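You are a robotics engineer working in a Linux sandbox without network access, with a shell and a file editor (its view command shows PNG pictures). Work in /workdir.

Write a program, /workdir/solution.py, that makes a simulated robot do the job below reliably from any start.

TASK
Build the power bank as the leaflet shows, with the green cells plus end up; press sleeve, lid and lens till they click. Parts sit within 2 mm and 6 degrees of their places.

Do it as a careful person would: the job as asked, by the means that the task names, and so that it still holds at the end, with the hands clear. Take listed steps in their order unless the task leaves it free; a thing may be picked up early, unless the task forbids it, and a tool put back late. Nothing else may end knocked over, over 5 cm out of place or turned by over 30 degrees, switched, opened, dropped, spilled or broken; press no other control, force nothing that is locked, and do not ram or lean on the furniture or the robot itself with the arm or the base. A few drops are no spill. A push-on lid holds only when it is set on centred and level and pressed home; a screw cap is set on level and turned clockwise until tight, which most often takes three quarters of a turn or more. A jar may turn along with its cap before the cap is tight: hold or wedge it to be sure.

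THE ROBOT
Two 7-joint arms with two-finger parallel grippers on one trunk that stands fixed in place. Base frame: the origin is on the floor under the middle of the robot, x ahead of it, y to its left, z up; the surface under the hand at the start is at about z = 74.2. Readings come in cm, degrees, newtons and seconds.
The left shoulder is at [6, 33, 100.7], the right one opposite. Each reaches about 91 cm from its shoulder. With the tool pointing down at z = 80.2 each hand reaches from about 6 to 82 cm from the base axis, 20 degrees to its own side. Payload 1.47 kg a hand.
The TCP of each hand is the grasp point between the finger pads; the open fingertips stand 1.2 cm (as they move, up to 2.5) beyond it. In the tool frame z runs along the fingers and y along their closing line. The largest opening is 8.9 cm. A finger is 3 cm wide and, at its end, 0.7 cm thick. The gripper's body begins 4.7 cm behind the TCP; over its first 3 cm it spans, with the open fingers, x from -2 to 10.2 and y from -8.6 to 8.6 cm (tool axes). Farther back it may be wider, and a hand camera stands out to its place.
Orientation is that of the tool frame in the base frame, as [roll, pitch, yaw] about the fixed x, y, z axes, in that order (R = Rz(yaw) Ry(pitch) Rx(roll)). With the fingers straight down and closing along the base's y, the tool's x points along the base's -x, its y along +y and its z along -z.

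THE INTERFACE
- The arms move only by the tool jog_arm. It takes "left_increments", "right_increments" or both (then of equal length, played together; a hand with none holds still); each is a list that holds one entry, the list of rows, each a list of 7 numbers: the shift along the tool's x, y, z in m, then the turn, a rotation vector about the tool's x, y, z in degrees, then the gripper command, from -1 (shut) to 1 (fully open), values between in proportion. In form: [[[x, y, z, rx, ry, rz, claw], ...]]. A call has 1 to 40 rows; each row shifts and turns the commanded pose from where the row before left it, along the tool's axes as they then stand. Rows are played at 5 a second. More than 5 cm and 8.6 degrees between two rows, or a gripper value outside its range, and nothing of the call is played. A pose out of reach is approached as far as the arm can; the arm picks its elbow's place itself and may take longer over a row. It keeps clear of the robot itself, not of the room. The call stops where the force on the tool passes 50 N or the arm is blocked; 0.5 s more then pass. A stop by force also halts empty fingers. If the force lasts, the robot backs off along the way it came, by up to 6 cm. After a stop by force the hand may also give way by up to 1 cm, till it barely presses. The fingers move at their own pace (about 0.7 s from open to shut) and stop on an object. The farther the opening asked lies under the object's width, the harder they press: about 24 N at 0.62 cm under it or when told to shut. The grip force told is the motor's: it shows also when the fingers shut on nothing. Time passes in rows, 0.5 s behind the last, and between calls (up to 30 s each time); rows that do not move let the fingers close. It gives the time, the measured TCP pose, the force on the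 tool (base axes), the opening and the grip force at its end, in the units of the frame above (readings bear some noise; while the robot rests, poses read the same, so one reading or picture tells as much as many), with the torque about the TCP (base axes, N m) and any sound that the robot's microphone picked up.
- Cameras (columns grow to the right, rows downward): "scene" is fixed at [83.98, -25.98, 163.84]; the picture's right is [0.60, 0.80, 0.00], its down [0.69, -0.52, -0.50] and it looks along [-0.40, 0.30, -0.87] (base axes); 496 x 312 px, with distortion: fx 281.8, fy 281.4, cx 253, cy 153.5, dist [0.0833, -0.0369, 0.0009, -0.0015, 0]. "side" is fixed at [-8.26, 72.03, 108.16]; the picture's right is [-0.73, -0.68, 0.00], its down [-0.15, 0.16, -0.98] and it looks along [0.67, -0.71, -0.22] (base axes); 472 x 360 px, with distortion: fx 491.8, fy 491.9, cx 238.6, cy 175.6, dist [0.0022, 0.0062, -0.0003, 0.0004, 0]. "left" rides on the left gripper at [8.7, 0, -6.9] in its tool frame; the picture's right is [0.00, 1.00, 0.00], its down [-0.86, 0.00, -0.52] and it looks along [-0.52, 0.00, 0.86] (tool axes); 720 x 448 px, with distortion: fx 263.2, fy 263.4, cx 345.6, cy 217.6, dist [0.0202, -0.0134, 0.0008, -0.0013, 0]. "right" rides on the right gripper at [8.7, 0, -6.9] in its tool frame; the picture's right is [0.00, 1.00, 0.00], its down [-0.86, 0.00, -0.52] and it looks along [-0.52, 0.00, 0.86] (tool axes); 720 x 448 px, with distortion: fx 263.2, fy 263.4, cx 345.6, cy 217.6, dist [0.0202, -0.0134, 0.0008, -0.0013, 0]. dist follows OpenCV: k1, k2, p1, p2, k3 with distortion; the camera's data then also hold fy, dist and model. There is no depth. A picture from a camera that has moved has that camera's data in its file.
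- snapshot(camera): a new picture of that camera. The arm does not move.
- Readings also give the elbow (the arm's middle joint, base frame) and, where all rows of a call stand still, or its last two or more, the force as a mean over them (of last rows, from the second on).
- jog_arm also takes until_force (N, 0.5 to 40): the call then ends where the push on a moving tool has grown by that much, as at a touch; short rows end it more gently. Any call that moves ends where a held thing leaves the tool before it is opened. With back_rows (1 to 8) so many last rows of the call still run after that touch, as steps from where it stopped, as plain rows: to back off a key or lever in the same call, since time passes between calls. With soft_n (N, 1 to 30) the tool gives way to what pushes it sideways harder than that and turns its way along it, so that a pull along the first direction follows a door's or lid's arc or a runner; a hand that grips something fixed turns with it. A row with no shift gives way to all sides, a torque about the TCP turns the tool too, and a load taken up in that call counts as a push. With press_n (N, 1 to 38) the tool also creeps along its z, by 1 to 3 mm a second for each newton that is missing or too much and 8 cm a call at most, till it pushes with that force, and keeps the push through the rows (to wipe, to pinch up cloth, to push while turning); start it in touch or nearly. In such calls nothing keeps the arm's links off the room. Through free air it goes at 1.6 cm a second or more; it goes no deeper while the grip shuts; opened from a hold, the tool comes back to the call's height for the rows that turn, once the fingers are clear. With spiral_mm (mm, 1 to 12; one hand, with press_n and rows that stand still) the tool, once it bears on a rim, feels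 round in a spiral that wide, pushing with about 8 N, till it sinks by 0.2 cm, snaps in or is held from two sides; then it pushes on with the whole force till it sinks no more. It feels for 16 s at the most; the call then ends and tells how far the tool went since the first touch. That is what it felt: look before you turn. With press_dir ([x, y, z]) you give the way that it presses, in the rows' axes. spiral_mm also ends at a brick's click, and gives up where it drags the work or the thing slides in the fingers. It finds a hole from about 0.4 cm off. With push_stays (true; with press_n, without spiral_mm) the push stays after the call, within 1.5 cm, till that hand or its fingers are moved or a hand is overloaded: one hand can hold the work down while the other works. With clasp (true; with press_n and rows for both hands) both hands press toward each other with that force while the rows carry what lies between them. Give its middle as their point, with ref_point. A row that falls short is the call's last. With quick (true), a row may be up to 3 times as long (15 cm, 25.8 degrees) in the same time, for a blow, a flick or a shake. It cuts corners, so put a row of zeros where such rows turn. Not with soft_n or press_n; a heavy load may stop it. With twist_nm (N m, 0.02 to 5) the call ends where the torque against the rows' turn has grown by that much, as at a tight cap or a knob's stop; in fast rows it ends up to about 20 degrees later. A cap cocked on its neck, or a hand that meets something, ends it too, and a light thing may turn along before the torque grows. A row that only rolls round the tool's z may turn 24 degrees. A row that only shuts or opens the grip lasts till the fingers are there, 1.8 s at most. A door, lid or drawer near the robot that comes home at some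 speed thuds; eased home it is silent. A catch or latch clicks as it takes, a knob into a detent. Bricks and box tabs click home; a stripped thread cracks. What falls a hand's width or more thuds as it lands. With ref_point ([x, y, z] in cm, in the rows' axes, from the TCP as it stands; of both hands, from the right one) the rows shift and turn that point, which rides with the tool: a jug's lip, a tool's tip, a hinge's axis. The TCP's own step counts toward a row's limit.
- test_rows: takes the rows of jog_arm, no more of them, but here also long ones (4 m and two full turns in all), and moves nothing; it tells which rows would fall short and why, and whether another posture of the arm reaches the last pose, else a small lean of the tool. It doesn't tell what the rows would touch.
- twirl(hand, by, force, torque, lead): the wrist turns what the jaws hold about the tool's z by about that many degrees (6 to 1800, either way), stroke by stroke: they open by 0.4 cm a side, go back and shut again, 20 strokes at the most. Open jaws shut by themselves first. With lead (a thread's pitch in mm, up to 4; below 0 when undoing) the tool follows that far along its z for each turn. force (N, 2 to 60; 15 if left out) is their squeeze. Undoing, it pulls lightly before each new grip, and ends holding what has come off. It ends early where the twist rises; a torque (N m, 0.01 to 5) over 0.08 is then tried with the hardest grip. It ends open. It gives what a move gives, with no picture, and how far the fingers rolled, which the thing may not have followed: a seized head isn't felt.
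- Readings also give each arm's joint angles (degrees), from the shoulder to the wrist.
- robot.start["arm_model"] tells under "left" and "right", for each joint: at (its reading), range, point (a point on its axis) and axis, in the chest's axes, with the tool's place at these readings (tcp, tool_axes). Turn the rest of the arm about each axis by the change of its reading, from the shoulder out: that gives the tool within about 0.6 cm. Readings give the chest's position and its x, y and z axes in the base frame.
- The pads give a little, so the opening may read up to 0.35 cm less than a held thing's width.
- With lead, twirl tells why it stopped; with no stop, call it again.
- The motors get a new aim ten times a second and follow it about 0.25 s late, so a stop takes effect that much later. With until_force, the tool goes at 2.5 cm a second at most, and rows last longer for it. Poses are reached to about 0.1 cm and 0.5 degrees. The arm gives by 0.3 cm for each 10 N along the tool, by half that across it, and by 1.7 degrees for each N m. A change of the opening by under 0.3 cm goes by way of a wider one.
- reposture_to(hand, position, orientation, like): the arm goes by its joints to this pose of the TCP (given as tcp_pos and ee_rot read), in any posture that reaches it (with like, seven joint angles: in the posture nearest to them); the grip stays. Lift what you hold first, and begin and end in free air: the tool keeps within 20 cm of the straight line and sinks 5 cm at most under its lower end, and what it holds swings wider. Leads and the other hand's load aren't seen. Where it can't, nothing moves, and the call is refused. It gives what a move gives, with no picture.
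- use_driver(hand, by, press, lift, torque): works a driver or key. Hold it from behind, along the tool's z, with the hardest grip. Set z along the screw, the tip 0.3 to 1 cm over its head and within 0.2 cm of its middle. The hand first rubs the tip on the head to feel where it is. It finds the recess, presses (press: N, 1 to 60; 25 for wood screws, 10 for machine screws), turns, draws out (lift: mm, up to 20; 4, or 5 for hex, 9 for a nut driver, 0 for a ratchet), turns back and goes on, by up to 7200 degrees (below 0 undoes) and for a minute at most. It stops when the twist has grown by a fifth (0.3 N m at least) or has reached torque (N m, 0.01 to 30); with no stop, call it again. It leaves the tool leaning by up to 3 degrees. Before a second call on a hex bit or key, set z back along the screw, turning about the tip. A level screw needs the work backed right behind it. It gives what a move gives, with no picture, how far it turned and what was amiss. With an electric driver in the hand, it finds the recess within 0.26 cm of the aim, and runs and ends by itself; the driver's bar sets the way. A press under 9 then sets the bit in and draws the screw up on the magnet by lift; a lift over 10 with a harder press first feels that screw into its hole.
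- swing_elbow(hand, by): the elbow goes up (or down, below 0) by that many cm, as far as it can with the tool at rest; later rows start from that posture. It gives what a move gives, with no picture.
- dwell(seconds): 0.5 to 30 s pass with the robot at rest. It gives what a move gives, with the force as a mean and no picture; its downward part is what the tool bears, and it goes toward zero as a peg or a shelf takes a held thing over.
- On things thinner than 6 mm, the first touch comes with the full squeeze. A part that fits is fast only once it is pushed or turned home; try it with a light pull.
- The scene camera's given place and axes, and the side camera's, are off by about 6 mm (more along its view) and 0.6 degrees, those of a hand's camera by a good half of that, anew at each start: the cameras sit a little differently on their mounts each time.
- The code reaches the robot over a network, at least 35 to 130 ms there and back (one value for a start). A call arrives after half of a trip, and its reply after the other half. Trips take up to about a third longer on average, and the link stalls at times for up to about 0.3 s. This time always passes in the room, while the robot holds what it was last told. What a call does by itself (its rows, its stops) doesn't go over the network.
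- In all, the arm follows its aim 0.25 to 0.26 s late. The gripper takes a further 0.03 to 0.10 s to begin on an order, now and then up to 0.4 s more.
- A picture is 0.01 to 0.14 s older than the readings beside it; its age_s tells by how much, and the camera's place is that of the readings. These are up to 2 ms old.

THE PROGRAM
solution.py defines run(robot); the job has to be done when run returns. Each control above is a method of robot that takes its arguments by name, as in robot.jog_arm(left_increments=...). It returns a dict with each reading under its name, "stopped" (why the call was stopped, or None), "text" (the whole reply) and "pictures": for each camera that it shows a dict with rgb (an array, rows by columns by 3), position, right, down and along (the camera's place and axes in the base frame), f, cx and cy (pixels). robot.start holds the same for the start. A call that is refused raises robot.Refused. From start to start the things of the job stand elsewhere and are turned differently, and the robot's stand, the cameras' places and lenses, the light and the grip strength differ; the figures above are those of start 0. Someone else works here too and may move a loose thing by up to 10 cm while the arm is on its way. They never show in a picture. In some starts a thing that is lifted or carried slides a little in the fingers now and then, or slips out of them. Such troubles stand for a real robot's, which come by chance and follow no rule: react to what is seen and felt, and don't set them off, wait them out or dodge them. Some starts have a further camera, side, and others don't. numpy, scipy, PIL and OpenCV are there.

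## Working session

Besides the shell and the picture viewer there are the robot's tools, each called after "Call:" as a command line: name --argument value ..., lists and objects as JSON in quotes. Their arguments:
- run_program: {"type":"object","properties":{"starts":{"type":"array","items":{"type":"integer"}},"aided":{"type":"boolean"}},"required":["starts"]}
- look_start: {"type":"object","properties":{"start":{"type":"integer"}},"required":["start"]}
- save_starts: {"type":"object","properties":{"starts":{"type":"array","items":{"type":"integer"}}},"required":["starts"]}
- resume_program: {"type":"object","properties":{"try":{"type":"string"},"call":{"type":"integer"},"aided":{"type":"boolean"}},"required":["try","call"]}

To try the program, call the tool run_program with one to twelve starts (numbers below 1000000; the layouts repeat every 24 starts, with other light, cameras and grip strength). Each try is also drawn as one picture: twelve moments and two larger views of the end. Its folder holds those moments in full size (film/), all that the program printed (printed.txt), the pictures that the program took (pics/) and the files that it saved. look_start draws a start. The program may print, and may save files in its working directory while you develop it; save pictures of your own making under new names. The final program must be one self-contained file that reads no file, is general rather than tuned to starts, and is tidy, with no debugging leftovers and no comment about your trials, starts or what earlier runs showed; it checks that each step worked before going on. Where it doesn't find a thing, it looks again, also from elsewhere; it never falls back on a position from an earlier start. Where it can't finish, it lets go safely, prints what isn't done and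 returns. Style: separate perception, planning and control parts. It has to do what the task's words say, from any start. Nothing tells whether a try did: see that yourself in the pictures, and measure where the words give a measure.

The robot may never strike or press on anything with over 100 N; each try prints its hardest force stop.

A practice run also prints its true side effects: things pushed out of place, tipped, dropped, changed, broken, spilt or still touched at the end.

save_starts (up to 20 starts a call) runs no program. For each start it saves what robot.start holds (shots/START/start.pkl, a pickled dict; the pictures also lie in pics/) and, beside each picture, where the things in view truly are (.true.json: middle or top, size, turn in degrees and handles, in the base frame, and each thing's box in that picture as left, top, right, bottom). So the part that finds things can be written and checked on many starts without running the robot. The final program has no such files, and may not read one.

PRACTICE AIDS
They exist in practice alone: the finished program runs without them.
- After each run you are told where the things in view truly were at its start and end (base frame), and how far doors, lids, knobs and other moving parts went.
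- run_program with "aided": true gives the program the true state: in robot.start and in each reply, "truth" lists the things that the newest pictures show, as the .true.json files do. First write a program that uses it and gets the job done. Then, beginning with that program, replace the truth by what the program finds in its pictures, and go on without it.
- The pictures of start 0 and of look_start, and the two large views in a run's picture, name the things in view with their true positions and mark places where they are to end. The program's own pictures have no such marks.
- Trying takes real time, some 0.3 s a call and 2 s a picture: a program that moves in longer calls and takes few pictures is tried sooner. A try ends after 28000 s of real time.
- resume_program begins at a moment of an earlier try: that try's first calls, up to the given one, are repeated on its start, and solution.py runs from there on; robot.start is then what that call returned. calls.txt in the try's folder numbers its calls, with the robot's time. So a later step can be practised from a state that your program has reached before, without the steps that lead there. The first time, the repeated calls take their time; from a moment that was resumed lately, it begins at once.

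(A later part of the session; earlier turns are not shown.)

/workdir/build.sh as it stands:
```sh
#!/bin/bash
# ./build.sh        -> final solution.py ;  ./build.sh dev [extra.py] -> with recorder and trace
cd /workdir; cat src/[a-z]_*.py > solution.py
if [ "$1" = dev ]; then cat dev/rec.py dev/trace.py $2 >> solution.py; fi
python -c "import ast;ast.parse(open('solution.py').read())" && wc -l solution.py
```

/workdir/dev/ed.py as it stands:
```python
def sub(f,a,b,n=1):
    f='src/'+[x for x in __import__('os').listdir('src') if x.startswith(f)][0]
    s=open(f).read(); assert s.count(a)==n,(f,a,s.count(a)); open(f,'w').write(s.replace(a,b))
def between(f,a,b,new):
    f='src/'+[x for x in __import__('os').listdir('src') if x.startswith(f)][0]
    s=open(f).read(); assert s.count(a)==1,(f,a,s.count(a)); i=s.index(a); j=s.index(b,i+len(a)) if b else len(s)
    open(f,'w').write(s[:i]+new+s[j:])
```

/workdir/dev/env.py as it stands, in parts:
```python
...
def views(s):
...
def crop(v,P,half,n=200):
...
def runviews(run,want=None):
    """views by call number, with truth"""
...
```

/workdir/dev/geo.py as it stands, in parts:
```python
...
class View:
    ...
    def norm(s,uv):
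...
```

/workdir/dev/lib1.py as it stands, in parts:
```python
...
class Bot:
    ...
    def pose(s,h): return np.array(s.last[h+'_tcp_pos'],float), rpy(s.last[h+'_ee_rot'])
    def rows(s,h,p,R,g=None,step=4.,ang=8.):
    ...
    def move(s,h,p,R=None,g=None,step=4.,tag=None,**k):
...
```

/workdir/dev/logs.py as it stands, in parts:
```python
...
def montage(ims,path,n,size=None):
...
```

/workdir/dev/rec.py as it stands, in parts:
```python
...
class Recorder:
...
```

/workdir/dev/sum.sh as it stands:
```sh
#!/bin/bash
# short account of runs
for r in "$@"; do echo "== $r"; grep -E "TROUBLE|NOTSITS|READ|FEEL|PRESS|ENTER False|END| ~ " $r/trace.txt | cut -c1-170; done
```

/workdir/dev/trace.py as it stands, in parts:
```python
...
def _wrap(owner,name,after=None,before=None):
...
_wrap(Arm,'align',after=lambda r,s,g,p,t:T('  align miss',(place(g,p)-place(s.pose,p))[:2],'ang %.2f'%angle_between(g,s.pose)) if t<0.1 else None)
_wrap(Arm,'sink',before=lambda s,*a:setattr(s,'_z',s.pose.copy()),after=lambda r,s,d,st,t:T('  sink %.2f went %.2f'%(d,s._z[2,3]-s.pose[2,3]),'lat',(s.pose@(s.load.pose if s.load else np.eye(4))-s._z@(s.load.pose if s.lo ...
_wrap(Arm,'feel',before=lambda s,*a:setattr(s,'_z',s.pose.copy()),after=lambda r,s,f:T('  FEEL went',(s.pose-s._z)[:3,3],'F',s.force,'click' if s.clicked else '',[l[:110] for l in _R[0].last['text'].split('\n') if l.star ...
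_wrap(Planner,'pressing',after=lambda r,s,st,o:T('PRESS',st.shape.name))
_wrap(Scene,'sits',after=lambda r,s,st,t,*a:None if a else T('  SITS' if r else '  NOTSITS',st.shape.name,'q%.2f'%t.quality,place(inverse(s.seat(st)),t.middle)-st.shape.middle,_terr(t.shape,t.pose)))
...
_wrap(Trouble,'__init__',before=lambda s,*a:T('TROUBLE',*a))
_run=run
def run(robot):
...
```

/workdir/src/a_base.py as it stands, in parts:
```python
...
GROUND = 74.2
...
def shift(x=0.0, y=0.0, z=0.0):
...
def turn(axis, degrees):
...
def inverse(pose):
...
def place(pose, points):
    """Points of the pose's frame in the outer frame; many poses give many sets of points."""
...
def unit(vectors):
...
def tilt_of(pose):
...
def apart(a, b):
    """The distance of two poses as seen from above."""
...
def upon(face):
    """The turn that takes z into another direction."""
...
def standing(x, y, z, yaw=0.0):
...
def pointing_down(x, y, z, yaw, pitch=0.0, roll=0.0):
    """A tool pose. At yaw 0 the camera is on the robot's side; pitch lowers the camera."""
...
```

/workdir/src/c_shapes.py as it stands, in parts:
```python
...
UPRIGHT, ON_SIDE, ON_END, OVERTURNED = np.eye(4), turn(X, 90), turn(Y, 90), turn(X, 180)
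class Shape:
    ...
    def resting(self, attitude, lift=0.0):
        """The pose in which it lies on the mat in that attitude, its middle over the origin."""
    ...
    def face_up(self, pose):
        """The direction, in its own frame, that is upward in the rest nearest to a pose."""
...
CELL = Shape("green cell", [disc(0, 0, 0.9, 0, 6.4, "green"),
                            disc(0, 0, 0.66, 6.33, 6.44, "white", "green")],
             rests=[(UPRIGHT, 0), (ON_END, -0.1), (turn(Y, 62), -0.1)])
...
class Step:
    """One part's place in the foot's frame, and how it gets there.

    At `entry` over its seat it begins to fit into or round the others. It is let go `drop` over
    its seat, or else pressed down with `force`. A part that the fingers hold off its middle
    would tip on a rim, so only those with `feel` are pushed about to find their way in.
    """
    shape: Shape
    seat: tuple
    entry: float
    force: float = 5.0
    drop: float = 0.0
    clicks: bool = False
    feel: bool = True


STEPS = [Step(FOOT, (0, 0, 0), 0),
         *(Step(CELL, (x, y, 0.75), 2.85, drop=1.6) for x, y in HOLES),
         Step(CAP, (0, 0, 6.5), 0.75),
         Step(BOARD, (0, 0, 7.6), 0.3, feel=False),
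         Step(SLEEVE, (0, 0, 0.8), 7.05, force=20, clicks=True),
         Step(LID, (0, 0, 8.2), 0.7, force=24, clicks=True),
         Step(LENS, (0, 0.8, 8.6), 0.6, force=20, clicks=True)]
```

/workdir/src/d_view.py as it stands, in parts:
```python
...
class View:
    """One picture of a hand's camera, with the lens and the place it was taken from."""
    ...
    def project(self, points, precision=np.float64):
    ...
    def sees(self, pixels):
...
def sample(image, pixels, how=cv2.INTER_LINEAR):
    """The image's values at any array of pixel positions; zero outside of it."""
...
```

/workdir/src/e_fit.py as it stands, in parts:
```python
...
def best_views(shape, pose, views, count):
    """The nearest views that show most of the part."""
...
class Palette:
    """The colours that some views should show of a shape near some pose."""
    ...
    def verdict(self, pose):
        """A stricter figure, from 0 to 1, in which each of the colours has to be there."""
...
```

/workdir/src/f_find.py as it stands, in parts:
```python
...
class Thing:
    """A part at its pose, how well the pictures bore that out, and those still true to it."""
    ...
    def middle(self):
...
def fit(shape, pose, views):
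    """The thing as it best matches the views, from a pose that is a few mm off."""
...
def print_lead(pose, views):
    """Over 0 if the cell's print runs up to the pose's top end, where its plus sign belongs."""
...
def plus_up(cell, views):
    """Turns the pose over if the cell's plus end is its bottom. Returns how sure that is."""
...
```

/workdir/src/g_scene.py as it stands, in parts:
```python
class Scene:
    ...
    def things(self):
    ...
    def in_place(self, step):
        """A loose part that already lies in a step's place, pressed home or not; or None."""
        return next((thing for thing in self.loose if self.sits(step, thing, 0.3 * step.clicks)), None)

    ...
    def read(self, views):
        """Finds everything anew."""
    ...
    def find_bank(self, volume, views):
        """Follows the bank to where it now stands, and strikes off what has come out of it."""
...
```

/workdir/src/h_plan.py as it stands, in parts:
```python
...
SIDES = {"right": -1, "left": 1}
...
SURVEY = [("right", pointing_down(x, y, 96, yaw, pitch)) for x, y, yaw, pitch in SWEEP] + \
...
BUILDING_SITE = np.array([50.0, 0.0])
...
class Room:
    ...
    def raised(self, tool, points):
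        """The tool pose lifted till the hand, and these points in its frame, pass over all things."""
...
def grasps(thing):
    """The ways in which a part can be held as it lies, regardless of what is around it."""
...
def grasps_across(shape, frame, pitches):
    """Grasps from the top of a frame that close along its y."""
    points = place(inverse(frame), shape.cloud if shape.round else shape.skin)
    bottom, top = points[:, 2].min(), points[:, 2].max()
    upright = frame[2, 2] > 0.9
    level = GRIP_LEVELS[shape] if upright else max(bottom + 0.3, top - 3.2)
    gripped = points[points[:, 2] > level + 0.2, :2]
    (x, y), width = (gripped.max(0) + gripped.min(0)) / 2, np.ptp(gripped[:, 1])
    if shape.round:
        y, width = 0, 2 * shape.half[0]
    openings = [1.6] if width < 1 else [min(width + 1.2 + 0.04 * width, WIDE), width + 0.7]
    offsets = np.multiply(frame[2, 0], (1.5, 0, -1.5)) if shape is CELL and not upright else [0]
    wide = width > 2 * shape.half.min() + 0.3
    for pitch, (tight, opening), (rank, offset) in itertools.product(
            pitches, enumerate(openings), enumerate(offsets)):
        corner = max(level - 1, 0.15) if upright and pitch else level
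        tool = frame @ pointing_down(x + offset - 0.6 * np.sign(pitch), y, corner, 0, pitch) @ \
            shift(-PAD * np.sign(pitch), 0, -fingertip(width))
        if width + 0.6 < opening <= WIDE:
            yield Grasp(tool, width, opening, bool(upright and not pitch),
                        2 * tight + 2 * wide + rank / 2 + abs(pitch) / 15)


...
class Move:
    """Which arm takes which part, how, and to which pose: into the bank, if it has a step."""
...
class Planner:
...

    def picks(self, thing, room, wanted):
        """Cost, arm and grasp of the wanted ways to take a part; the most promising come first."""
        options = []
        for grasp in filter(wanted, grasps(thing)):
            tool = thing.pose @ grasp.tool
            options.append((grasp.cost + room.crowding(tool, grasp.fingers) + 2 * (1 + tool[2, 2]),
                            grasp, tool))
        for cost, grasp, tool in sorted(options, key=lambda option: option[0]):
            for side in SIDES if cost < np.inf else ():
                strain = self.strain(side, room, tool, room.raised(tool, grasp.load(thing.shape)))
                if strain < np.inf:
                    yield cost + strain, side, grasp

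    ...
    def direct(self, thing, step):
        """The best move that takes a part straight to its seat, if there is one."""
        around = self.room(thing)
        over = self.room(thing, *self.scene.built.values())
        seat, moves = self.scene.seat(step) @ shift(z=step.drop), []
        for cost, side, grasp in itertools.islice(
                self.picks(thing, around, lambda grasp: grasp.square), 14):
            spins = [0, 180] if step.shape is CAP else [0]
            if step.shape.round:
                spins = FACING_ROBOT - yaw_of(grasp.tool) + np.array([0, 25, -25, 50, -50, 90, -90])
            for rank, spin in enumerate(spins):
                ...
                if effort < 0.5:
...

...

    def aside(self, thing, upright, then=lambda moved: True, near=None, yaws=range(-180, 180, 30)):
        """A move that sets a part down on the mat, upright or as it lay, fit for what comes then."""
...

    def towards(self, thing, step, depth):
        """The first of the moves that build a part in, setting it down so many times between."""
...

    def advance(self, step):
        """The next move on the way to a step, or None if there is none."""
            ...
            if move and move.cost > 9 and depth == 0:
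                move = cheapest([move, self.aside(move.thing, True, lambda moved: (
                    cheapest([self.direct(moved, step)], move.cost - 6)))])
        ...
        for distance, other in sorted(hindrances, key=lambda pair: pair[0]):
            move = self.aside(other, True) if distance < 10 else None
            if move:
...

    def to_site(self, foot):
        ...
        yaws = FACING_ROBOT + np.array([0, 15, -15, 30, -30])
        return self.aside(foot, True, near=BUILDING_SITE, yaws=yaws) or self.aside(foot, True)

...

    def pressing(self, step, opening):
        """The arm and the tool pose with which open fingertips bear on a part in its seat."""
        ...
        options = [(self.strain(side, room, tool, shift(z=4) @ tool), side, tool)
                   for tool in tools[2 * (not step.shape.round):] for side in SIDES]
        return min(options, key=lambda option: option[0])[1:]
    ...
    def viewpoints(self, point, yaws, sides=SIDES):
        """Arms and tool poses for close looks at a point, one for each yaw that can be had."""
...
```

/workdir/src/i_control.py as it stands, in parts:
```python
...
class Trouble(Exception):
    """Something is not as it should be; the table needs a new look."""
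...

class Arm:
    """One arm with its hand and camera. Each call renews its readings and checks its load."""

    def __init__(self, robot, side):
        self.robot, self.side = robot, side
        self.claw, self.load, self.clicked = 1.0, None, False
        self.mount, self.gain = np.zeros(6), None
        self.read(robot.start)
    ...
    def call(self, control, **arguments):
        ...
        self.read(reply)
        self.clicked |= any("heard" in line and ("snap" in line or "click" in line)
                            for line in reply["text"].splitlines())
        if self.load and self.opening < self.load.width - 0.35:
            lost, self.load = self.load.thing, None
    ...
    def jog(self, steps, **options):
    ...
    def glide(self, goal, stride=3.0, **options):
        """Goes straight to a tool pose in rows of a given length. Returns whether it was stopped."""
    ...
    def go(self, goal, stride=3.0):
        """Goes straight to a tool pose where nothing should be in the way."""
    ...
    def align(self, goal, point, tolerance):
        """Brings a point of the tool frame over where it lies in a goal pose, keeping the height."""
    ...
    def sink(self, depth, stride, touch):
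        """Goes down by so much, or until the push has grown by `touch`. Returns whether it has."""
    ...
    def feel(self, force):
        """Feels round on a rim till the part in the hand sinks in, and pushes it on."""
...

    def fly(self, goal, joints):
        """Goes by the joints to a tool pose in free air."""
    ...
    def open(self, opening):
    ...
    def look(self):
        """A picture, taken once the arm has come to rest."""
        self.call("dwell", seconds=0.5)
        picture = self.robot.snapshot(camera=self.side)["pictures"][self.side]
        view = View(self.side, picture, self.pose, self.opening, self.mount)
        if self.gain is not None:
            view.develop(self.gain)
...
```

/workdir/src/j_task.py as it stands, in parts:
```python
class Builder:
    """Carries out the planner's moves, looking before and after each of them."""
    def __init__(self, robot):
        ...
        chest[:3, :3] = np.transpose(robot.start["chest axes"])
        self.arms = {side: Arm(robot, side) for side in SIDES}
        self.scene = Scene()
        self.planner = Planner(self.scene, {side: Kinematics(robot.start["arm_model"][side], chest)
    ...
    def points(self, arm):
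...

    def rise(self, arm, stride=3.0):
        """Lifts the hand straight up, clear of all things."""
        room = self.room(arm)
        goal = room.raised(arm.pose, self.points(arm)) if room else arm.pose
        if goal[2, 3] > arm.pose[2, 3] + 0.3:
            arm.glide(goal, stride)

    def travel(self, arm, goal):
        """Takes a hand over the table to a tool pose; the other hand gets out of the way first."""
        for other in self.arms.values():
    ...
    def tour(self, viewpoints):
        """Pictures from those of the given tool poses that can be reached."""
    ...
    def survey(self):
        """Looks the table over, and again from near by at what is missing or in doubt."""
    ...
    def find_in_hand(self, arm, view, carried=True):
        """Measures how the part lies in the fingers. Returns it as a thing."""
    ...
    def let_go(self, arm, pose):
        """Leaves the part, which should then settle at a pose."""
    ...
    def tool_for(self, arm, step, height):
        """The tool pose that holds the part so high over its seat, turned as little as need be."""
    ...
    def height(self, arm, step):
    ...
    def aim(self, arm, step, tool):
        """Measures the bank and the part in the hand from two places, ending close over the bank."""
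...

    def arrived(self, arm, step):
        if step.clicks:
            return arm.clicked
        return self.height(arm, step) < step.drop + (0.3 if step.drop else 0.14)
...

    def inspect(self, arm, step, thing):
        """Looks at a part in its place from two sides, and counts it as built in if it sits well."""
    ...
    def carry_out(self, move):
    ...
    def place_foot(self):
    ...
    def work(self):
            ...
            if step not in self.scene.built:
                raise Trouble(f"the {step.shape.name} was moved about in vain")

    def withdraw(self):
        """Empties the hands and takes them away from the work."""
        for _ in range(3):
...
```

```bash
cd /workdir; cat > /tmp/p.py <<'E'
import sys; sys.path.insert(0,'dev')
from ed import *
sub('c','''    would tip on a rim, so only those with `feel` are pushed about to find their way in.
''','''    would tip on a rim, so only those with `feel` are pushed about to find their way in.
    `catches` is the number of catches that hold once the part is home.
''')
sub('c','    clicks: bool = False\n','    catches: int = 0\n')
sub('c','force=20, clicks=True),\n','force=20, catches=1),\n')
sub('c','force=24, clicks=True','force=24, catches=2')
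sub('c','force=20, clicks=True)]','force=20, catches=3)]')
sub('g','0.3 * step.clicks','0.3 * bool(step.catches)')
sub('i','''class Arm:
''','''class Ear:
    """Counts the catches that have clicked home, less those that have popped open again."""

    def __init__(self):
        self.catches = 0

    def listen(self, reply):
        heard = str(reply.get("heard"))
        self.catches += heard.count("snap") + heard.count("click") - heard.count("pop")


class Arm:
''')
sub('i','''    def __init__(self, robot, side):
        self.robot, self.side = robot, side
        self.claw, self.load, self.clicked = 1.0, None, False
''','''    def __init__(self, robot, side, ear):
        self.robot, self.side, self.ear = robot, side, ear
        self.claw, self.load = 1.0, None
''')
between('i','        self.clicked |= any(','        if self.load and self.opening','        self.ear.listen(reply)\n')
sub('i','''    def fly(self, goal, joints):''','''    def press(self, force):
        """Pushes on along the fingers with a force, giving way to the sides."""
        self.jog(np.zeros((10, 6)), press_n=force, soft_n=2)

    def fly(self, goal, joints):''')
sub('i','''        picture = self.robot.snapshot(camera=self.side)["pictures"][self.side]
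        view = View(self.side, picture, self.pose, self.opening, self.mount)
''','''        reply = self.robot.snapshot(camera=self.side)
        self.ear.listen(reply)
        view = View(self.side, reply["pictures"][self.side], self.pose, self.opening, self.mount)
''')
sub('j','''        self.arms = {side: Arm(robot, side) for side in SIDES}
''','''        self.ear = Ear()
        self.arms = {side: Arm(robot, side, self.ear) for side in SIDES}
''')
between('j','    def rise(self','    def travel','''    def rise(self, arm, stride=3.0):
        """Lifts the hand straight up, clear of all things. Part of the way may only ease a push."""
        room = self.room(arm)
        goal = room.raised(arm.pose, self.points(arm)) if room else arm.pose
        for _ in range(3):
            if goal[2, 3] > arm.pose[2, 3] + 0.3:
                arm.glide(goal, stride)

''')
between('j','    def arrived(self','    def inspect','''    def caught(self, step):
        return self.ear.catches >= step.catches

    def arrived(self, arm, step):
        if step.catches:
            return self.caught(step)
        return self.height(arm, step) < step.drop + (0.3 if step.drop else 0.14)

    def enter(self, arm, step):
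        """Lowers the part into its place, feeling past any rim. Returns whether it got there."""
        point = arm.load.pose[:3, 3]
        arm.align(self.tool_for(arm, step, 0), point, 0.1)
        if arm.sink(self.height(arm, step) - step.entry - 0.25, 0.3, 3):
            return False
        arm.align(self.tool_for(arm, step, 0), point, 0.04)
        arm.sink(self.height(arm, step) - (step.drop or -0.4), 0.1 if step.entry < 3 else 0.15, 3)
        if not self.arrived(arm, step) and step.entry < 1:
            self.find_in_hand(arm, arm.look())
        for attempt in range(3):
            if not self.caught(step) and self.height(arm, step) < 0.27:
                arm.sink(self.height(arm, step) + 0.9, 0.08, step.force)
            if step.feel and attempt < 2 and not self.arrived(arm, step):
                arm.feel(step.force)
        if step.drop and self.height(arm, step) < step.drop - 0.3:
            arm.glide(shift(z=step.drop - self.height(arm, step)) @ arm.pose, 0.3)
        return self.arrived(arm, step) or step.catches > 0 and self.height(arm, step) < 0.3

    def build_in(self, arm, move):
        """Takes the part in the hand to its seat, presses it home and checks that it sits there."""
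        step, load = move.step, arm.load
        for _ in range(4):
            self.aim(arm, step, move.goal @ inverse(load.pose))
            if self.enter(arm, step):
                break
            arm.glide(shift(z=2) @ arm.pose, 0.5)
            self.rise(arm, 1.5)
        else:
            raise Trouble(f"the {step.shape.name} does not go into its place")
        self.let_go(arm, self.tool_for(arm, step, 0) @ load.pose)
        self.inspect(arm if self.caught(step) else self.press_home(step), step, load.thing)

    def press_home(self, step):
        """Presses on the part in a step's place till the catches hold. Returns the arm that did."""
        opening = 2 * step.shape.half[1] - 0.8
        side, tool = self.planner.pressing(step, opening)
        arm = self.arms[side]
        self.rise(arm)
        arm.open(opening)
        self.travel(arm, self.room(arm).raised(tool, self.points(arm)))
        self.find_bank(step, [arm.look()])
        tool = self.planner.pressing(step, opening, [side])[1]
        for force in (26, 30, 34):
            arm.align(tool, np.zeros(3), 0.15)
            arm.sink(arm.pose[2, 3] - tool[2, 3] - 0.7, 0.4, 3)
            arm.align(tool, np.zeros(3), 0.08)
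            arm.sink(1.2, 0.15, 3)
            arm.press(force)
            down = abs(arm.pose[2, 3] - tool[2, 3]) < 0.15
            self.rise(arm, 1.5)
            if self.caught(step):
                return arm
        if not down:
            raise Trouble(f"the {step.shape.name} does not click home")
        print(f"The {step.shape.name} is pressed down to its place, but no click was heard.")
        self.ear.catches = step.catches
        return arm

''')
sub('j','''        if step.clicks:
            self.inspect(self.press_home''','''        if step.catches:
            self.inspect(self.press_home''')
sub('j','''                raise Trouble(f"the {step.shape.name} was moved about in vain")
''','''                raise Trouble(f"the {step.shape.name} was moved about in vain")
        if not self.caught(STEPS[-1]):
            self.press_home(STEPS[-1])
''')
sub('h','def pressing(self, step, opening):','def pressing(self, step, opening, sides=SIDES):')
sub('h','for tool in tools[2 * (not step.shape.round):] for side in SIDES]','for tool in tools[2 * (not step.shape.round):] for side in sides]')
s=open('dev/trace.py').read()
s=s.replace("'click' if s.clicked else ''","'n%d'%s.ear.catches if s.ear.catches else ''").replace("after=lambda r,s,st,o:T('PRESS',st.shape.name)","after=lambda r,s,st,o,*a:None if a else T('PRESS',st.shape.name)")
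s=s.replace("_run=run","_wrap(Ear,'listen',after=lambda r,s,rep:rep.get('heard') and T('  HEARD',rep['heard']))\n_wrap(Arm,'press',after=lambda r,s,f:T('  pressed',s.force,s.pose[:3,3]))\n_run=run")
open('dev/trace.py','w').write(s)
E
python /tmp/p.py; grep -n "clicks\|clicked" src/*; sed -i 's/TROUBLE|NOTSITS/TROUBLE|HEARD.*pop|NOTSITS/' dev/sum.sh
cat > dev/t1.py <<'E'
from env import *
V,T=views(0)
cap=[t for t in T if 'cap' in t['name']][0]; c=np.array(cap['centre'])
P=standing(*c[:2],GROUND,cap['yaw'])
vs=sorted([v for v in V if v.sees(v.project(c[None]))[0]],key=lambda v:np.linalg.norm(v.eye-c))[:8]
ims=[np.uint8(np.clip(crop(v,c,4.5,240)*1.2,0,255)) for v in vs]
montage(ims,'/tmp/a.png',4)
E
python dev/t1.py; ls /workdir/*.png /workdir/dev/*.png 2>/dev/null | head -30
```

```text
src/i_control.py:30:    """Counts the catches that have clicked home, less those that have popped open again."""
/workdir/dev/laya.png
/workdir/dev/layb.png
/workdir/dev/m.png
/workdir/dev/m2.png
/workdir/dev/m3.png
/workdir/dev/x.png
```

View /tmp/a.png

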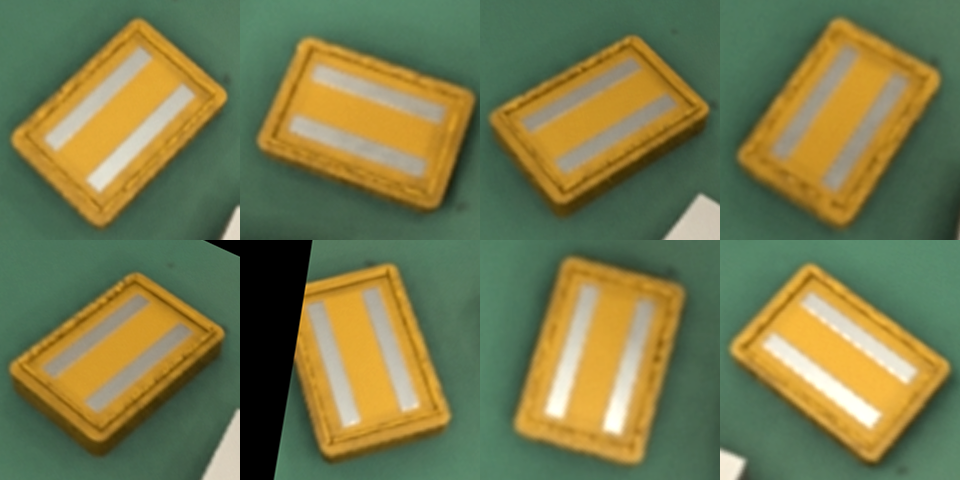

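```bash
cd /workdir; cat > dev/t1.py <<'E'
from env import *
V,T=views(0)
lf=[t for t in T if 'leaflet' in t['name']][0]
base=standing(*lf['centre'],lf['yaw']+90)@turn(Y,-66)
us,ws=np.linspace(21,-21,1100),np.linspace(14.5,-14.5,760)
pts=place(base,np.stack([np.repeat(ws[:,None],1100,1),np.repeat(us[None],760,0),np.zeros((760,1100))],-1).reshape(-1,3)).reshape(760,1100,3)
best=np.zeros((760,1100)); out=np.zeros((760,1100,3),np.uint8)
for v in V:
    px=v.project(pts); d=v.eye-pts; dist=np.linalg.norm(d,axis=-1)
    w=v.sees(px)*np.abs(d@base[:3,2])/dist**3
    im=sample(v.rgb,px,cv2.INTER_CUBIC); m=w>best; out[m]=im[m]; best[m]=w[m]
cv2.imwrite('/tmp/a.png',out[...,::-1])
ims=[]
for run in ['022_start22','022_start23','022_start20','022_start17','021_start8','021_start2','021_start15','022_start5']:
    n=[int(l.split()[0][1:]) for l in open('runs/'+run+'/trace.txt') if 'follow cells' in l][0]
    v=runviews('runs/'+run,[n])[n]; f=[t for t in v.truth if 'foot' in t['name']][0]
    ims.append(np.uint8(np.clip(crop(v,np.array(f['centre'])+[0,0,5.4],4,240)*1.2,0,255)))
montage(ims,'/tmp/b.png',4)
E
python dev/t1.py
```

```text
(no output)
```

View /tmp/a.png

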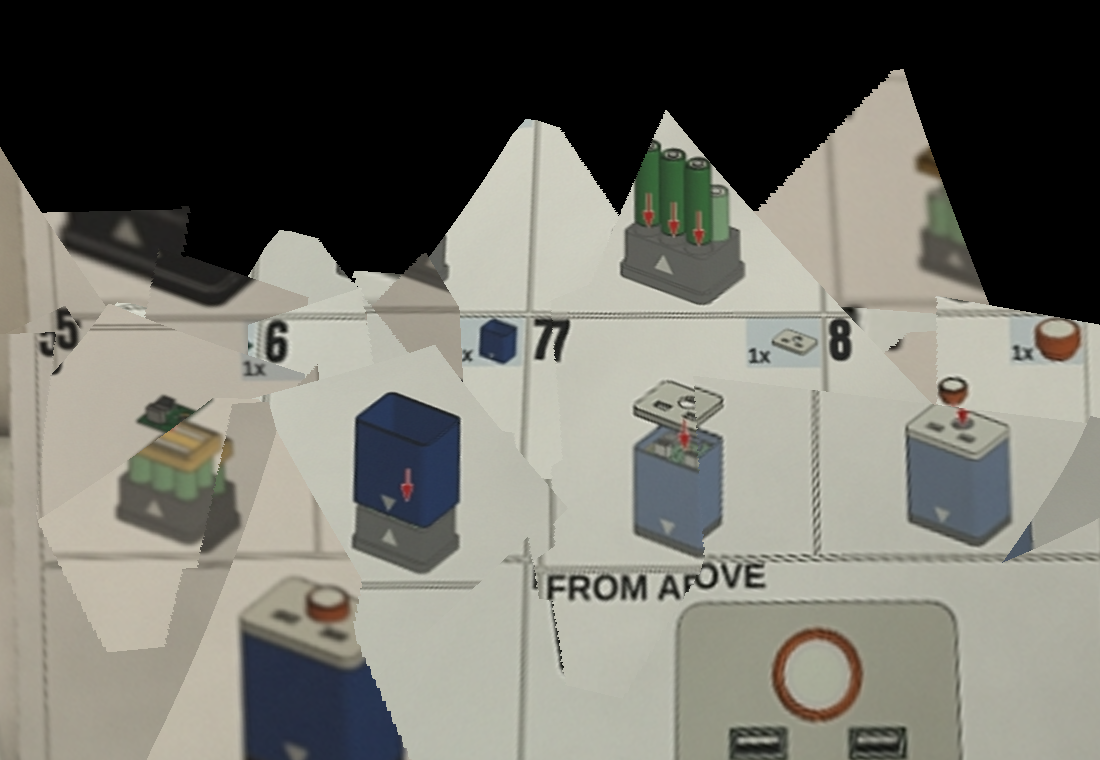

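View /tmp/b.png

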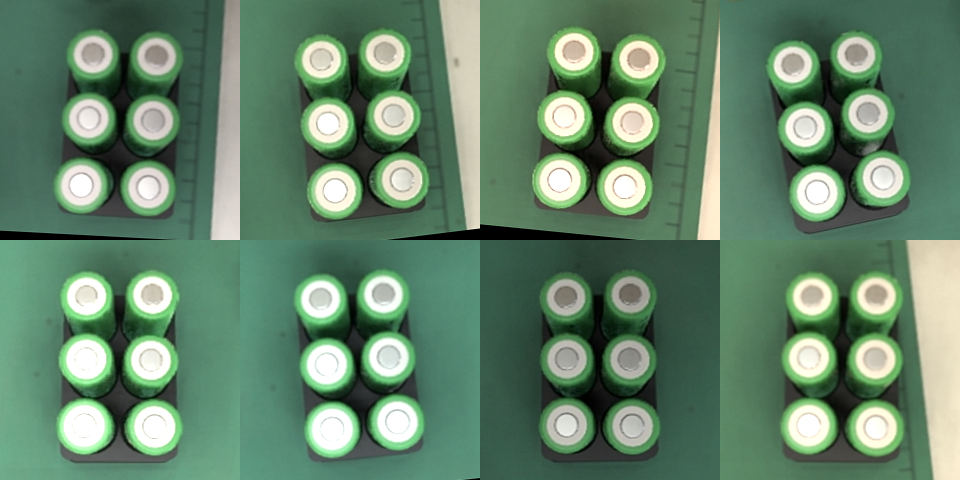

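```bash
cd /workdir; cat > dev/t1.py <<'E'
from env import *
ims=[]; rows=[]
for run in sorted(glob.glob('runs/02[12]_*')):
    tr=open(run+'/trace.txt').read()
    if 't90.0/90' not in tr and '/90' not in tr: continue
    V=runviews(run)
    cand=[]
    for i,v in V.items():
        for t in v.truth or []:
            if 'green cell' in t['name'] and t['tilt']>60:
                cand.append((i,np.array(t['centre']),t))
    seen={}
    for i,c,t in cand:
        key=tuple(np.round(c[:2]))
        seen.setdefault(key,[]).append((i,c,t))
    for key,l in seen.items():
        if len(l)<5: continue
        vs=[V[i] for i,c,t in l]; c=l[0][1]
        best=None
        for yaw in range(0,180,12):
            P=standing(c[0],c[1],0,yaw)@CELL.resting(ON_END); P=shift(*(c-place(P,CELL.middle)))@P
            q=Palette(CELL,P,vs[:8]).verdict(P)
            if best is None or q>best[0]: best=(q,P)
        th=fit(CELL,best[1],best_views(CELL,best[1],vs,6)); 
        if th.quality<0.6: continue
        lead=plus_up(th,vs); rows.append((run[5:],key,round(lead,2),round(th.quality,2),len(vs)))
        pair=[]
        for end,sg in ((CELL.height,1),(0,-1)):
            p=place(th.pose,end*Z)
            v=max(vs,key=lambda v:v.sees(v.project(p[None]))[0]*sg*(unit(v.eye-p)@th.pose[:3,2])/np.linalg.norm(v.eye-p))
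            pair.append(np.uint8(np.clip(crop(v,p,1.5,100)*v.gain,0,255)))
        ims.append(np.vstack(pair))
    del V
print(rows)
montage(ims,'/tmp/a.png',12)
E
python dev/t1.py
```

```text
[('021_start15', (np.float64(46.0), np.float64(22.0)), np.float64(0.01), np.float64(0.65), 27), ('021_start17', (np.float64(41.0), np.float64(16.0)), np.float64(0.16), np.float64(0.71), 92), ('021_start2', (np.float64(76.0), np.float64(16.0)), np.float64(0.02), np.float64(0.82), 117), ('021_start2', (np.float64(69.0), np.float64(13.0)), np.float64(0.16), np.float64(0.84), 27), ('021_start8', (np.float64(72.0), np.float64(43.0)), np.float64(0.15), np.float64(0.96), 100), ('021_start8', (np.float64(77.0), np.float64(40.0)), np.float64(0.07), np.float64(0.92), 33), ('021_start8', (np.float64(77.0), np.float64(39.0)), np.float64(0.16), np.float64(0.96), 32), ('022_start17', (np.float64(41.0), np.float64(16.0)), np.float64(0.16), np.float64(0.78), 92), ('022_start20', (np.float64(45.0), np.float64(24.0)), np.float64(0.15), np.float64(0.76), 28), ('022_start22', (np.float64(52.0), np.float64(32.0)), np.float64(0.08), np.float64(0.85), 102), ('022_start22', (np.float64(70.0), np.float64(33.0)), np.float64(0.03), np.float64(0.68), 178), ('022_start22', (np.float64(42.0), np.float64(19.0)), np.float64(0.07), np.float64(0.64), 32), ('022_start23', (np.float64(72.0), np.float64(42.0)), np.float64(0.13), np.float64(0.85), 99), ('022_start5', (np.float64(72.0), np.float64(15.0)), np.float64(0.19), np.float64(0.7), 73)]
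```

View /tmp/a.png

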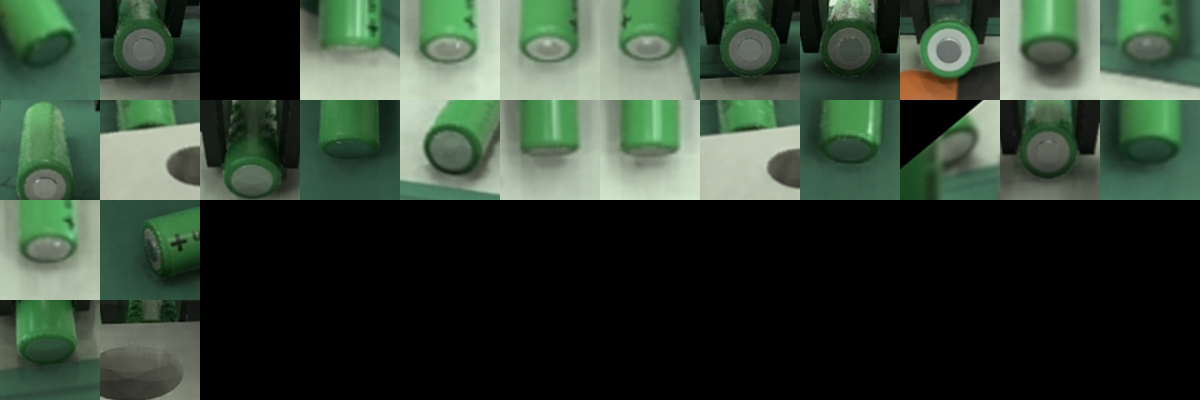

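```bash
cd /workdir; cat > dev/slips.py <<'E'
from env import *
import re
for run in sorted(sum((glob.glob(a) for a in sys.argv[1:]),[])):
    try: tr=open(run+'/trace.txt').read().split('\n')
    except: continue
    if not any('left the fingers' in l for l in tr): continue
    L=load(run,False); g=0; out=[]
    for l in tr:
        if 'shut' in l: g+=1; sh=int(l.split()[0][1:])
        m=re.match(r'#(\d+) TROUBLE the (.*) has left',l)
        if m:
            i=int(m[1]); n,k,r=L[i]; s=k.get('hand') or ('left' if 'left_increments' in k else 'right')
            out.append('g%d %s %s+%d z%.0f'%(g,m[2][-5:],n[:3],i-sh,r[s+'_tcp_pos'][2]-L[sh][2][s+'_tcp_pos'][2]))
    print(run[5:],'grasps',g,'|',' | '.join(out))
E
python dev/slips.py 'runs/018_*' 'runs/02[012]_*'
```

```text
018_start2 grasps 10 | g1 foot jog+1 z8 | g2 foot rep+2 z11 | g7  cell jog+1 z11
018_start4 grasps 17 | g1 foot jog+5 z2 | g2 foot jog+1 z10 | g5  cell rep+2 z12 | g11  cell rep+2 z11
020_start10 grasps 16 | g2  cell rep+2 z11 | g7  cell jog+1 z8 | g12 board rep+2 z11
020_start12 grasps 15 | g7  cell jog+1 z10
020_start16 grasps 13 | g1 foot rep+2 z11
021_start14 grasps 18 | g12  cell jog+3 z9
021_start15 grasps 17 | g7  cell jog+3 z8 | g10  cell jog+3 z10 | g11  cell jog+7 z7
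021_start2 grasps 16 | g1 foot jog+7 z3 | g2  cell jog+3 z7 | g8  cell jog+3 z11
021_start8 grasps 17 | g1 foot jog+3 z11 | g8  cell jog+3 z8
022_start20 grasps 17 | g2  cell jog+3 z11 | g8  cell jog+3 z9 | g9  cell rep+4 z12
022_start22 grasps 19 | g7  cell rep+4 z11 | g9  cell jog+3 z8 | g11  cell jog+3 z7 | g13  cell jog+3 z8
022_start23 grasps 19 | g4  cell jog+3 z11 | g13 board jog+3 z9 | g14 board jog+3 z7
```

```bash
cd /workdir; cat > dev/x_flip.py <<'E'

def run(robot):
    _R[0] = robot = Recorder(robot)
    b = Builder(robot)
    b.survey()
    b.place_foot()
    cells = [t for t in b.scene.loose if t.shape is CELL]
    cell = min(cells, key=lambda t: apart(t.pose, shift(55, 10)))
    flip = lambda: setattr(cell, 'pose', cell.pose @ shift(z=CELL.height) @ turn(X, 180))
    others = [t for t in cells if t is not cell]
    def looks():
        for yaw in (30, 120, -60):
            for side, tool in itertools.islice(b.planner.viewpoints(cell.middle, [yaw]), 1):
                arm = b.arms[side]; arm.open(3.1)
                tool = pointing_down(*cell.middle[:2], GROUND + 6.44 + 3.3, yaw)
                b.travel(arm, shift(z=3) @ tool); arm.look(); arm.go(tool); arm.look(); T('LOOKED'); b.rise(arm)
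    try:
        for k in range(2):
            flip(); T('FLIP', cell.pose[2, 2])
            for _ in range(4):
                if cell.pose[2, 2] > 0.9: break
                move = b.planner.towards(cell, STEPS[1], 1) or b.planner.towards(cell, STEPS[1], 2)
                if not move: T('NO MOVE'); return
                b.carry_out(move)
            looks()
            if k == 0:
                V = b.tour(SURVEY[:3] + SURVEY[10:17]); T('LEAD', print_lead(cell.pose, V))
    except Trouble as e: print(e)
    b.withdraw()
E
./build.sh dev dev/x_flip.py
```

```text
2322 solution.py
```

Call:
run_program --starts '[7,13,17,21]' --aided true

```text
start 7: the program ran to its end; ended at 137 s after 84 calls; force stops 0; side effects: none; picture: runs/025_start7/film.png
truly, at the start (base frame, cm): power bank foot middle [45.0, 16.6, 76.0], turned -121.0 degrees; green cell middle [38.8, 26.2, 77.4], turned 153.0 degrees; green cell middle [54.1, 17.9, 77.9], turned -90.0 degrees; green cell middle [39.1, -3.4, 77.4], turned 180.0 degrees; green cell middle [65.0, 19.7, 77.4], turned -25.0 degrees; green cell middle [66.9, -3.2, 77.4], turned -83.0 degrees; green cell middle [60.2, 2.2, 77.4], turned 105.0 degrees; yellow contact cap middle [41.3, -20.6, 74.9], turned -27.0 degrees; green charger board middle [45.7, -11.0, 74.8], turned -10.0 degrees; blue sleeve middle [62.0, -35.5, 78.0], turned 138.0 degrees; white top lid middle [58.9, -8.6, 74.7], turned -95.0 degrees; orange torch lens middle [46.3, -5.4, 74.9], turned 142.0 degrees; rusty cell middle [54.1, 13.1, 77.9], turned -90.0 degrees; rusty cell middle [58.9, 17.9, 77.9], turned -90.0 degrees; cell rack middle [56.5, 15.5, 75.3], turned -90.0 degrees; cross screwdriver middle [54.5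, 35.0, 75.5], turned 0.0 degrees
truly, at the end (base frame, cm): power bank foot middle [43.7, 5.7, 76.0], turned -90.0 degrees; green cell middle [38.8, 26.2, 77.4], turned 153.0 degrees; green cell middle [54.1, 17.9, 77.9], turned -90.0 degrees; green cell middle [39.1, -3.4, 77.4], turned 180.0 degrees; green cell middle [65.0, 19.7, 77.4], turned -25.0 degrees; green cell middle [66.9, -3.2, 77.4], turned -83.0 degrees; green cell middle [60.2, 2.2, 77.4], turned 105.0 degrees; yellow contact cap middle [41.3, -20.6, 74.9], turned -27.0 degrees; green charger board middle [45.7, -11.0, 74.8], turned -10.0 degrees; blue sleeve middle [62.0, -35.5, 78.0], turned 138.0 degrees; white top lid middle [58.9, -8.6, 74.7], turned -95.0 degrees; orange torch lens middle [46.3, -5.4, 74.9], turned 142.0 degrees; rusty cell middle [54.1, 13.1, 77.9], turned -90.0 degrees; cell rack middle [56.5, 15.5, 75.3], turned -90.0 degrees; rusty cell middle [58.9, 17.9, 77.9], turned -90.0 degrees; parts stand middle [48.5, -30.0, 74.8], turned -90.0 degrees

start 13: the program ran to its end; ended at 177 s after 95 calls; force stops 0; side effects: none; picture: runs/025_start13/film.png
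truly, at the start (base frame, cm): power bank foot middle [48.6, 3.1, 76.0], turned -98.0 degrees; green cell middle [47.7, 17.2, 77.4], turned -115.0 degrees; green cell middle [57.1, 27.9, 77.9], turned -99.0 degrees; green cell middle [40.5, -16.5, 77.4], turned -110.0 degrees; green cell middle [73.0, 19.0, 77.4], turned -34.0 degrees; green cell middle [61.1, 22.4, 77.9], turned -99.0 degrees; green cell middle [61.8, 4.3, 77.4], turned 12.0 degrees; yellow contact cap middle [39.1, -27.6, 74.9], turned 55.0 degrees; green charger board middle [62.3, -18.8, 74.8], turned 154.0 degrees; blue sleeve middle [40.0, -4.3, 78.0], turned 75.0 degrees; white top lid middle [59.5, -3.5, 74.7], turned 25.0 degrees; orange torch lens middle [65.0, 11.2, 74.9], turned 25.0 degrees; parts stand middle [48.5, -25.0, 74.8], turned -90.0 degrees; rusty cell middle [56.4, 23.2, 77.9], turned -99.0 degrees; rusty cell middle [61.9, 27.2, 77.9], turned -99.0 degrees; cell rack middle [59.1, 25.2, 75.3], turned -99.0 degrees
truly, at the end (base frame, cm): power bank foot middle [50.7, 7.1, 76.0], turned -90.0 degrees; green cell middle [47.7, 17.2, 77.4], turned -115.0 degrees; green cell middle [57.1, 27.9, 77.9], turned -99.0 degrees; green cell middle [40.5, -16.5, 77.4], turned -110.0 degrees; green cell middle [73.0, 19.0, 77.4], turned -34.0 degrees; green cell middle [61.1, 22.4, 77.9], turned -99.0 degrees; green cell middle [61.8, 4.3, 77.4], turned 12.0 degrees; yellow contact cap middle [39.1, -27.6, 74.9], turned 55.0 degrees; green charger board middle [62.3, -18.8, 74.8], turned 154.0 degrees; blue sleeve middle [40.0, -4.3, 78.0], turned 75.0 degrees; white top lid middle [59.5, -3.5, 74.7], turned 25.0 degrees; orange torch lens middle [65.0, 11.2, 74.9], turned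 25.0 degrees; rusty cell middle [56.4, 23.2, 77.9], turned -99.0 degrees; cell rack middle [59.1, 25.2, 75.3], turned -99.0 degrees; rusty cell middle [61.9, 27.2, 77.9], turned -99.0 degrees; parts stand middle [48.5, -25.0, 74.8], turned -90.0 degrees

start 17: the program ran to its end; ended at 150 s after 86 calls; force stops 0; side effects: none; picture: runs/025_start17/film.png
truly, at the start (base frame, cm): power bank foot middle [56.9, -3.4, 76.0], turned -85.0 degrees; green cell middle [45.2, 28.2, 77.4], turned 129.0 degrees; green cell middle [41.2, 16.1, 75.1], turned -96.0 degrees; green cell middle [64.2, -11.3, 77.4], turned 67.0 degrees; green cell middle [58.1, 27.7, 77.4], turned -102.0 degrees; green cell middle [70.4, 14.6, 77.4], turned 41.0 degrees; green cell middle [60.5, 5.2, 77.4], turned 147.0 degrees; yellow contact cap middle [69.5, 1.2, 74.9], turned -13.0 degrees; green charger board middle [44.6, -2.6, 74.8], turned -160.0 degrees; blue sleeve middle [59.8, -24.3, 78.0], turned -92.0 degrees; white top lid middle [74.0, -8.6, 74.7], turned 81.0 degrees; orange torch lens middle [47.5, -9.7, 74.9], turned -10.0 degrees; parts stand middle [48.5, -30.0, 74.8], turned -90.0 degrees; rusty cell middle [47.9, 11.8, 77.9], turned -88.0 degrees; rusty cell middle [52.5, 16.8, 77.9], turned -88.0 degrees; cell rack middle [50.2, 14.3, 75.3], turned -88.0 degrees
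truly, at the end (base frame, cm): power bank foot middle [56.9, -3.4, 76.0], turned -85.0 degrees; green cell middle [45.2, 28.2, 77.4], turned 129.0 degrees; green cell middle [41.2, 16.1, 75.1], turned -96.0 degrees; green cell middle [64.2, -11.3, 77.4], turned 67.0 degrees; green cell middle [58.1, 27.7, 77.4], turned -102.0 degrees; green cell middle [70.4, 14.6, 77.4], turned 41.0 degrees; green cell middle [60.5, 5.2, 77.4], turned 147.0 degrees; yellow contact cap middle [69.5, 1.2, 74.9], turned -13.0 degrees; green charger board middle [44.6, -2.6, 74.8], turned -160.0 degrees; blue sleeve middle [59.8, -24.3, 78.0], turned -92.0 degrees; white top lid middle [74.0, -8.6, 74.7], turned 81.0 degrees; orange torch lens middle [47.5, -9.7, 74.9], turned -10.0 degrees; rusty cell middle [52.5, 16.8, 77.9], turned -88.0 degrees; cross screwdriver middle [54.5, 35.0, 75.5], turned 0.0 degrees; cell rack middle [50.2, 14.3, 75.3], turned -88.0 degrees; rusty cell middle [47.9, 11.8, 77.9], turned -88.0 degrees

start 21: the program ran to its end; ended at 178 s after 97 calls; force stops 0; side effects: none; picture: runs/025_start21/film.png
truly, at the start (base frame, cm): power bank foot middle [55.9, -6.1, 76.0], turned -45.0 degrees; green cell middle [53.0, 29.8, 77.4], turned -176.0 degrees; green cell middle [59.7, 20.0, 77.9], turned -98.0 degrees; green cell middle [55.7, -16.0, 77.4], turned -115.0 degrees; green cell middle [68.7, 35.2, 77.2], turned -38.0 degrees; green cell middle [81.1, 9.1, 77.4], turned -103.0 degrees; green cell middle [61.5, 3.7, 77.4], turned 17.0 degrees; yellow contact cap middle [66.5, -11.3, 74.9], turned -138.0 degrees; green charger board middle [46.3, -19.6, 75.1], turned -57.0 degrees; blue sleeve middle [48.6,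 6.7, 78.0], turned 135.0 degrees; white top lid middle [66.8, -28.7, 74.7], turned 65.0 degrees; orange torch lens middle [69.0, 1.1, 74.9], turned -81.0 degrees; rusty cell middle [59.0, 15.3, 77.9], turned -98.0 degrees; rusty cell middle [64.4, 19.3, 77.9], turned -98.0 degrees; cell rack middle [61.7, 17.3, 75.3], turned -98.0 degrees; parts stand middle [49.8, -23.9, 74.8], turned -125.0 degrees
truly, at the end (base frame, cm): power bank foot middle [49.7, -7.2, 76.0], turned -90.0 degrees; green cell middle [53.0, 29.8, 77.4], turned -176.0 degrees; green cell middle [59.7, 20.0, 77.9], turned -98.0 degrees; green cell middle [55.7, -16.0, 77.4], turned -115.0 degrees; green cell middle [68.7, 35.2, 77.2], turned -38.0 degrees; green cell middle [81.1, 9.1, 77.4], turned -103.0 degrees; green cell middle [61.5, 3.7, 77.4], turned 17.0 degrees; yellow contact cap middle [66.5, -11.3, 74.9], turned -138.0 degrees; green charger board middle [46.3, -19.6, 75.1], turned -57.0 degrees; blue sleeve middle [48.6, 6.7, 78.0], turned 135.0 degrees; white top lid middle [66.8, -28.7, 74.7], turned 65.0 degrees; orange torch lens middle [69.0, 1.1, 74.9], turned -81.0 degrees; parts stand middle [49.8, -23.9, 74.8], turned -125.0 degrees; rusty cell middle [59.0, 15.3, 77.9], turned -98.0 degrees; cell rack middle [61.7, 17.3, 75.3], turned -98.0 degrees; rusty cell middle [64.4, 19.3, 77.9], turned -98.0 degrees
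```

```bash
cd /workdir; cat dev/t_plan.py | head -50; cat > /tmp/p.py <<'E'
import sys; sys.path.insert(0,'dev')
from ed import *
between('h','    def picks(self','            tool = thing.pose @ grasp.tool','''    def picks(self, thing, room, wanted):
        """Cost, arm and grasp of the wanted ways to take a part; the most promising come first."""
        options = []
        for grasp in wanted:
''')
sub('h','''        for cost, side, grasp in itertools.islice(
                self.picks(thing, around, lambda grasp: grasp.square), 14):
''','''        square = [grasp for grasp in grasps(thing) if grasp.square]
        for cost, side, grasp in itertools.islice(self.picks(thing, around, square), 14):
''')
between('h','    def aside(self','    def advance(self','''    def aside(self, thing, attitude, then=lambda moved: True, near=None, yaws=range(-180, 180, 30)):
        """A move that sets a part down on the mat in an attitude, fit for what comes then."""
        shape, room, rest = thing.shape, self.room(thing), thing.shape.resting(attitude)
        lying = thing if tilt_of(thing.pose) < 135 else Thing(shape, rest)
        picks = self.picks(thing, room, [grasp for grasp in grasps(lying)
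                                         if (rest @ grasp.tool)[2, 2] < -0.5])
        picks = sorted(itertools.islice(picks, 24),
                       key=lambda pick: pick[0] + 8 * (rest @ pick[2].tool)[2, 2])
        for cost, side, grasp in picks[:8]:
            where = BUILDING_SITE + [0, 12 * SIDES[side]] if near is None else near
            placings = self.placings(side, shape, grasp, rest, room, where, list(yaws))
            for effort, goal in itertools.islice(placings, 4 if attitude is UPRIGHT else 12):
                before, thing.pose = thing.pose, goal
                good, thing.pose = then(thing), before
                if good:
                    return Move(cost + effort, side, thing, grasp, goal)
        return None

    def towards(self, thing, step, depth):
        """The first of the moves that build a part in, setting it down so many times between.

        One move turns a part by a right angle at most, so an overturned one is laid on its side.
        """
        if depth == 0:
            return self.direct(thing, step)
        if depth == 1 or tilt_of(thing.pose) < 30:
            attitudes = [UPRIGHT]
        elif tilt_of(thing.pose) < 135:
            attitudes = [inverse(upon(thing.shape.face_up(thing.pose)))]
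        else:
            attitudes = [ON_END @ turn(Z, spin) for spin in (90, 270, 0, 180)]
        moves = (self.aside(thing, attitude, lambda moved: self.towards(moved, step, depth - 1))
                 for attitude in attitudes)
        return next(filter(None, moves), None)

''')
sub('h','self.aside(move.thing, True,','self.aside(move.thing, UPRIGHT,')
sub('h','self.aside(other, True)','self.aside(other, UPRIGHT)')
sub('h','''        return self.aside(foot, True, near=BUILDING_SITE, yaws=yaws) or self.aside(foot, True)''','''        return self.aside(foot, UPRIGHT, near=BUILDING_SITE, yaws=yaws) or self.aside(foot, UPRIGHT)''')
sub('h','''    offsets = np.multiply(frame[2, 0], (1.5, 0, -1.5)) if shape is CELL and not upright else [0]''','''    offsets = (1.5, 0, -1.5) if shape is CELL and frame[2, 0] > 0.9 else \\
        (-1.5, 0, 1.5) if shape is CELL and frame[2, 0] < -0.9 else (0,)''')
E
python /tmp/p.py
```

```text
exec(open('dev/env.py').read())
R={**pickle.load(open('dev/scenea.pkl','rb')),**pickle.load(open('dev/sceneb.pkl','rb'))}
BY={s.name:s for s in SH.values()}
def desc(T): return '(%.0f,%.0f y%.0f t%.0f)'%(T[0,3],T[1,3],wrap(yaw_of(T)+180),180-tilt_of(T))
for s in map(int,sys.argv[2:]):
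    with open(rundir(s)+'/log.pkl','rb') as f: st=pickle.load(f)[2]
    chest=shift(*st['chest position']); chest[:3,:3]=np.transpose(st['chest axes'])
    S=Scene(); S.mat,S.clutter,th,S.leaflet=R[s]; th=[Thing(BY[n],p,q) for n,p,q in th]; S.racks,S.loose=th[:1],th[1:]
    P=Planner(S,{h:Kinematics(st['arm_model'][h],chest) for h in SIDES}); t0=time.time(); o=[]; worst=0; vias=0
    J={h:P.arms[h].solve(PARKS[h]) for h in SIDES}
    for step in STEPS:
        for n in range(6):
            t1=time.time()
            m=P.to_site([t for t in S.loose if t.shape is FOOT][0]) if step.shape is FOOT else P.advance(step)
            worst=max(worst,time.time()-t1)
            if m is None: o.append('NONE '+step.shape.name); break
            a,b=m.thing.pose@m.grasp.tool,m.goal@m.grasp.tool
            if m.step is None or m.cost>2.5: o.append('%s %s%s%s%s c%.1f o%.1f'%(m.thing.shape.name[-5:],m.side[0],desc(a),'>' if m.step else '~',desc(b) if not m.step else '',m.cost,m.grasp.opening))
            room=P.room(m.thing)
            for T,pts in ((a,m.grasp.fingers),(b,m.grasp.load(m.thing.shape))):
                w=P.route(m.side,J[m.side],room.raised(T,pts),room,pts); vias+=len(w)>1; J[m.side]=w[-1]
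            m.thing.pose=m.goal@shift(z=-m.step.drop if m.step else 0)
            if m.step or step.shape is FOOT: S.add(step,m.thing); break
        if m is None: break
    print(s,'%.0fs/%.0f v%d'%(time.time()-t0,worst,vias),'; '.join(o),flush=True)
```

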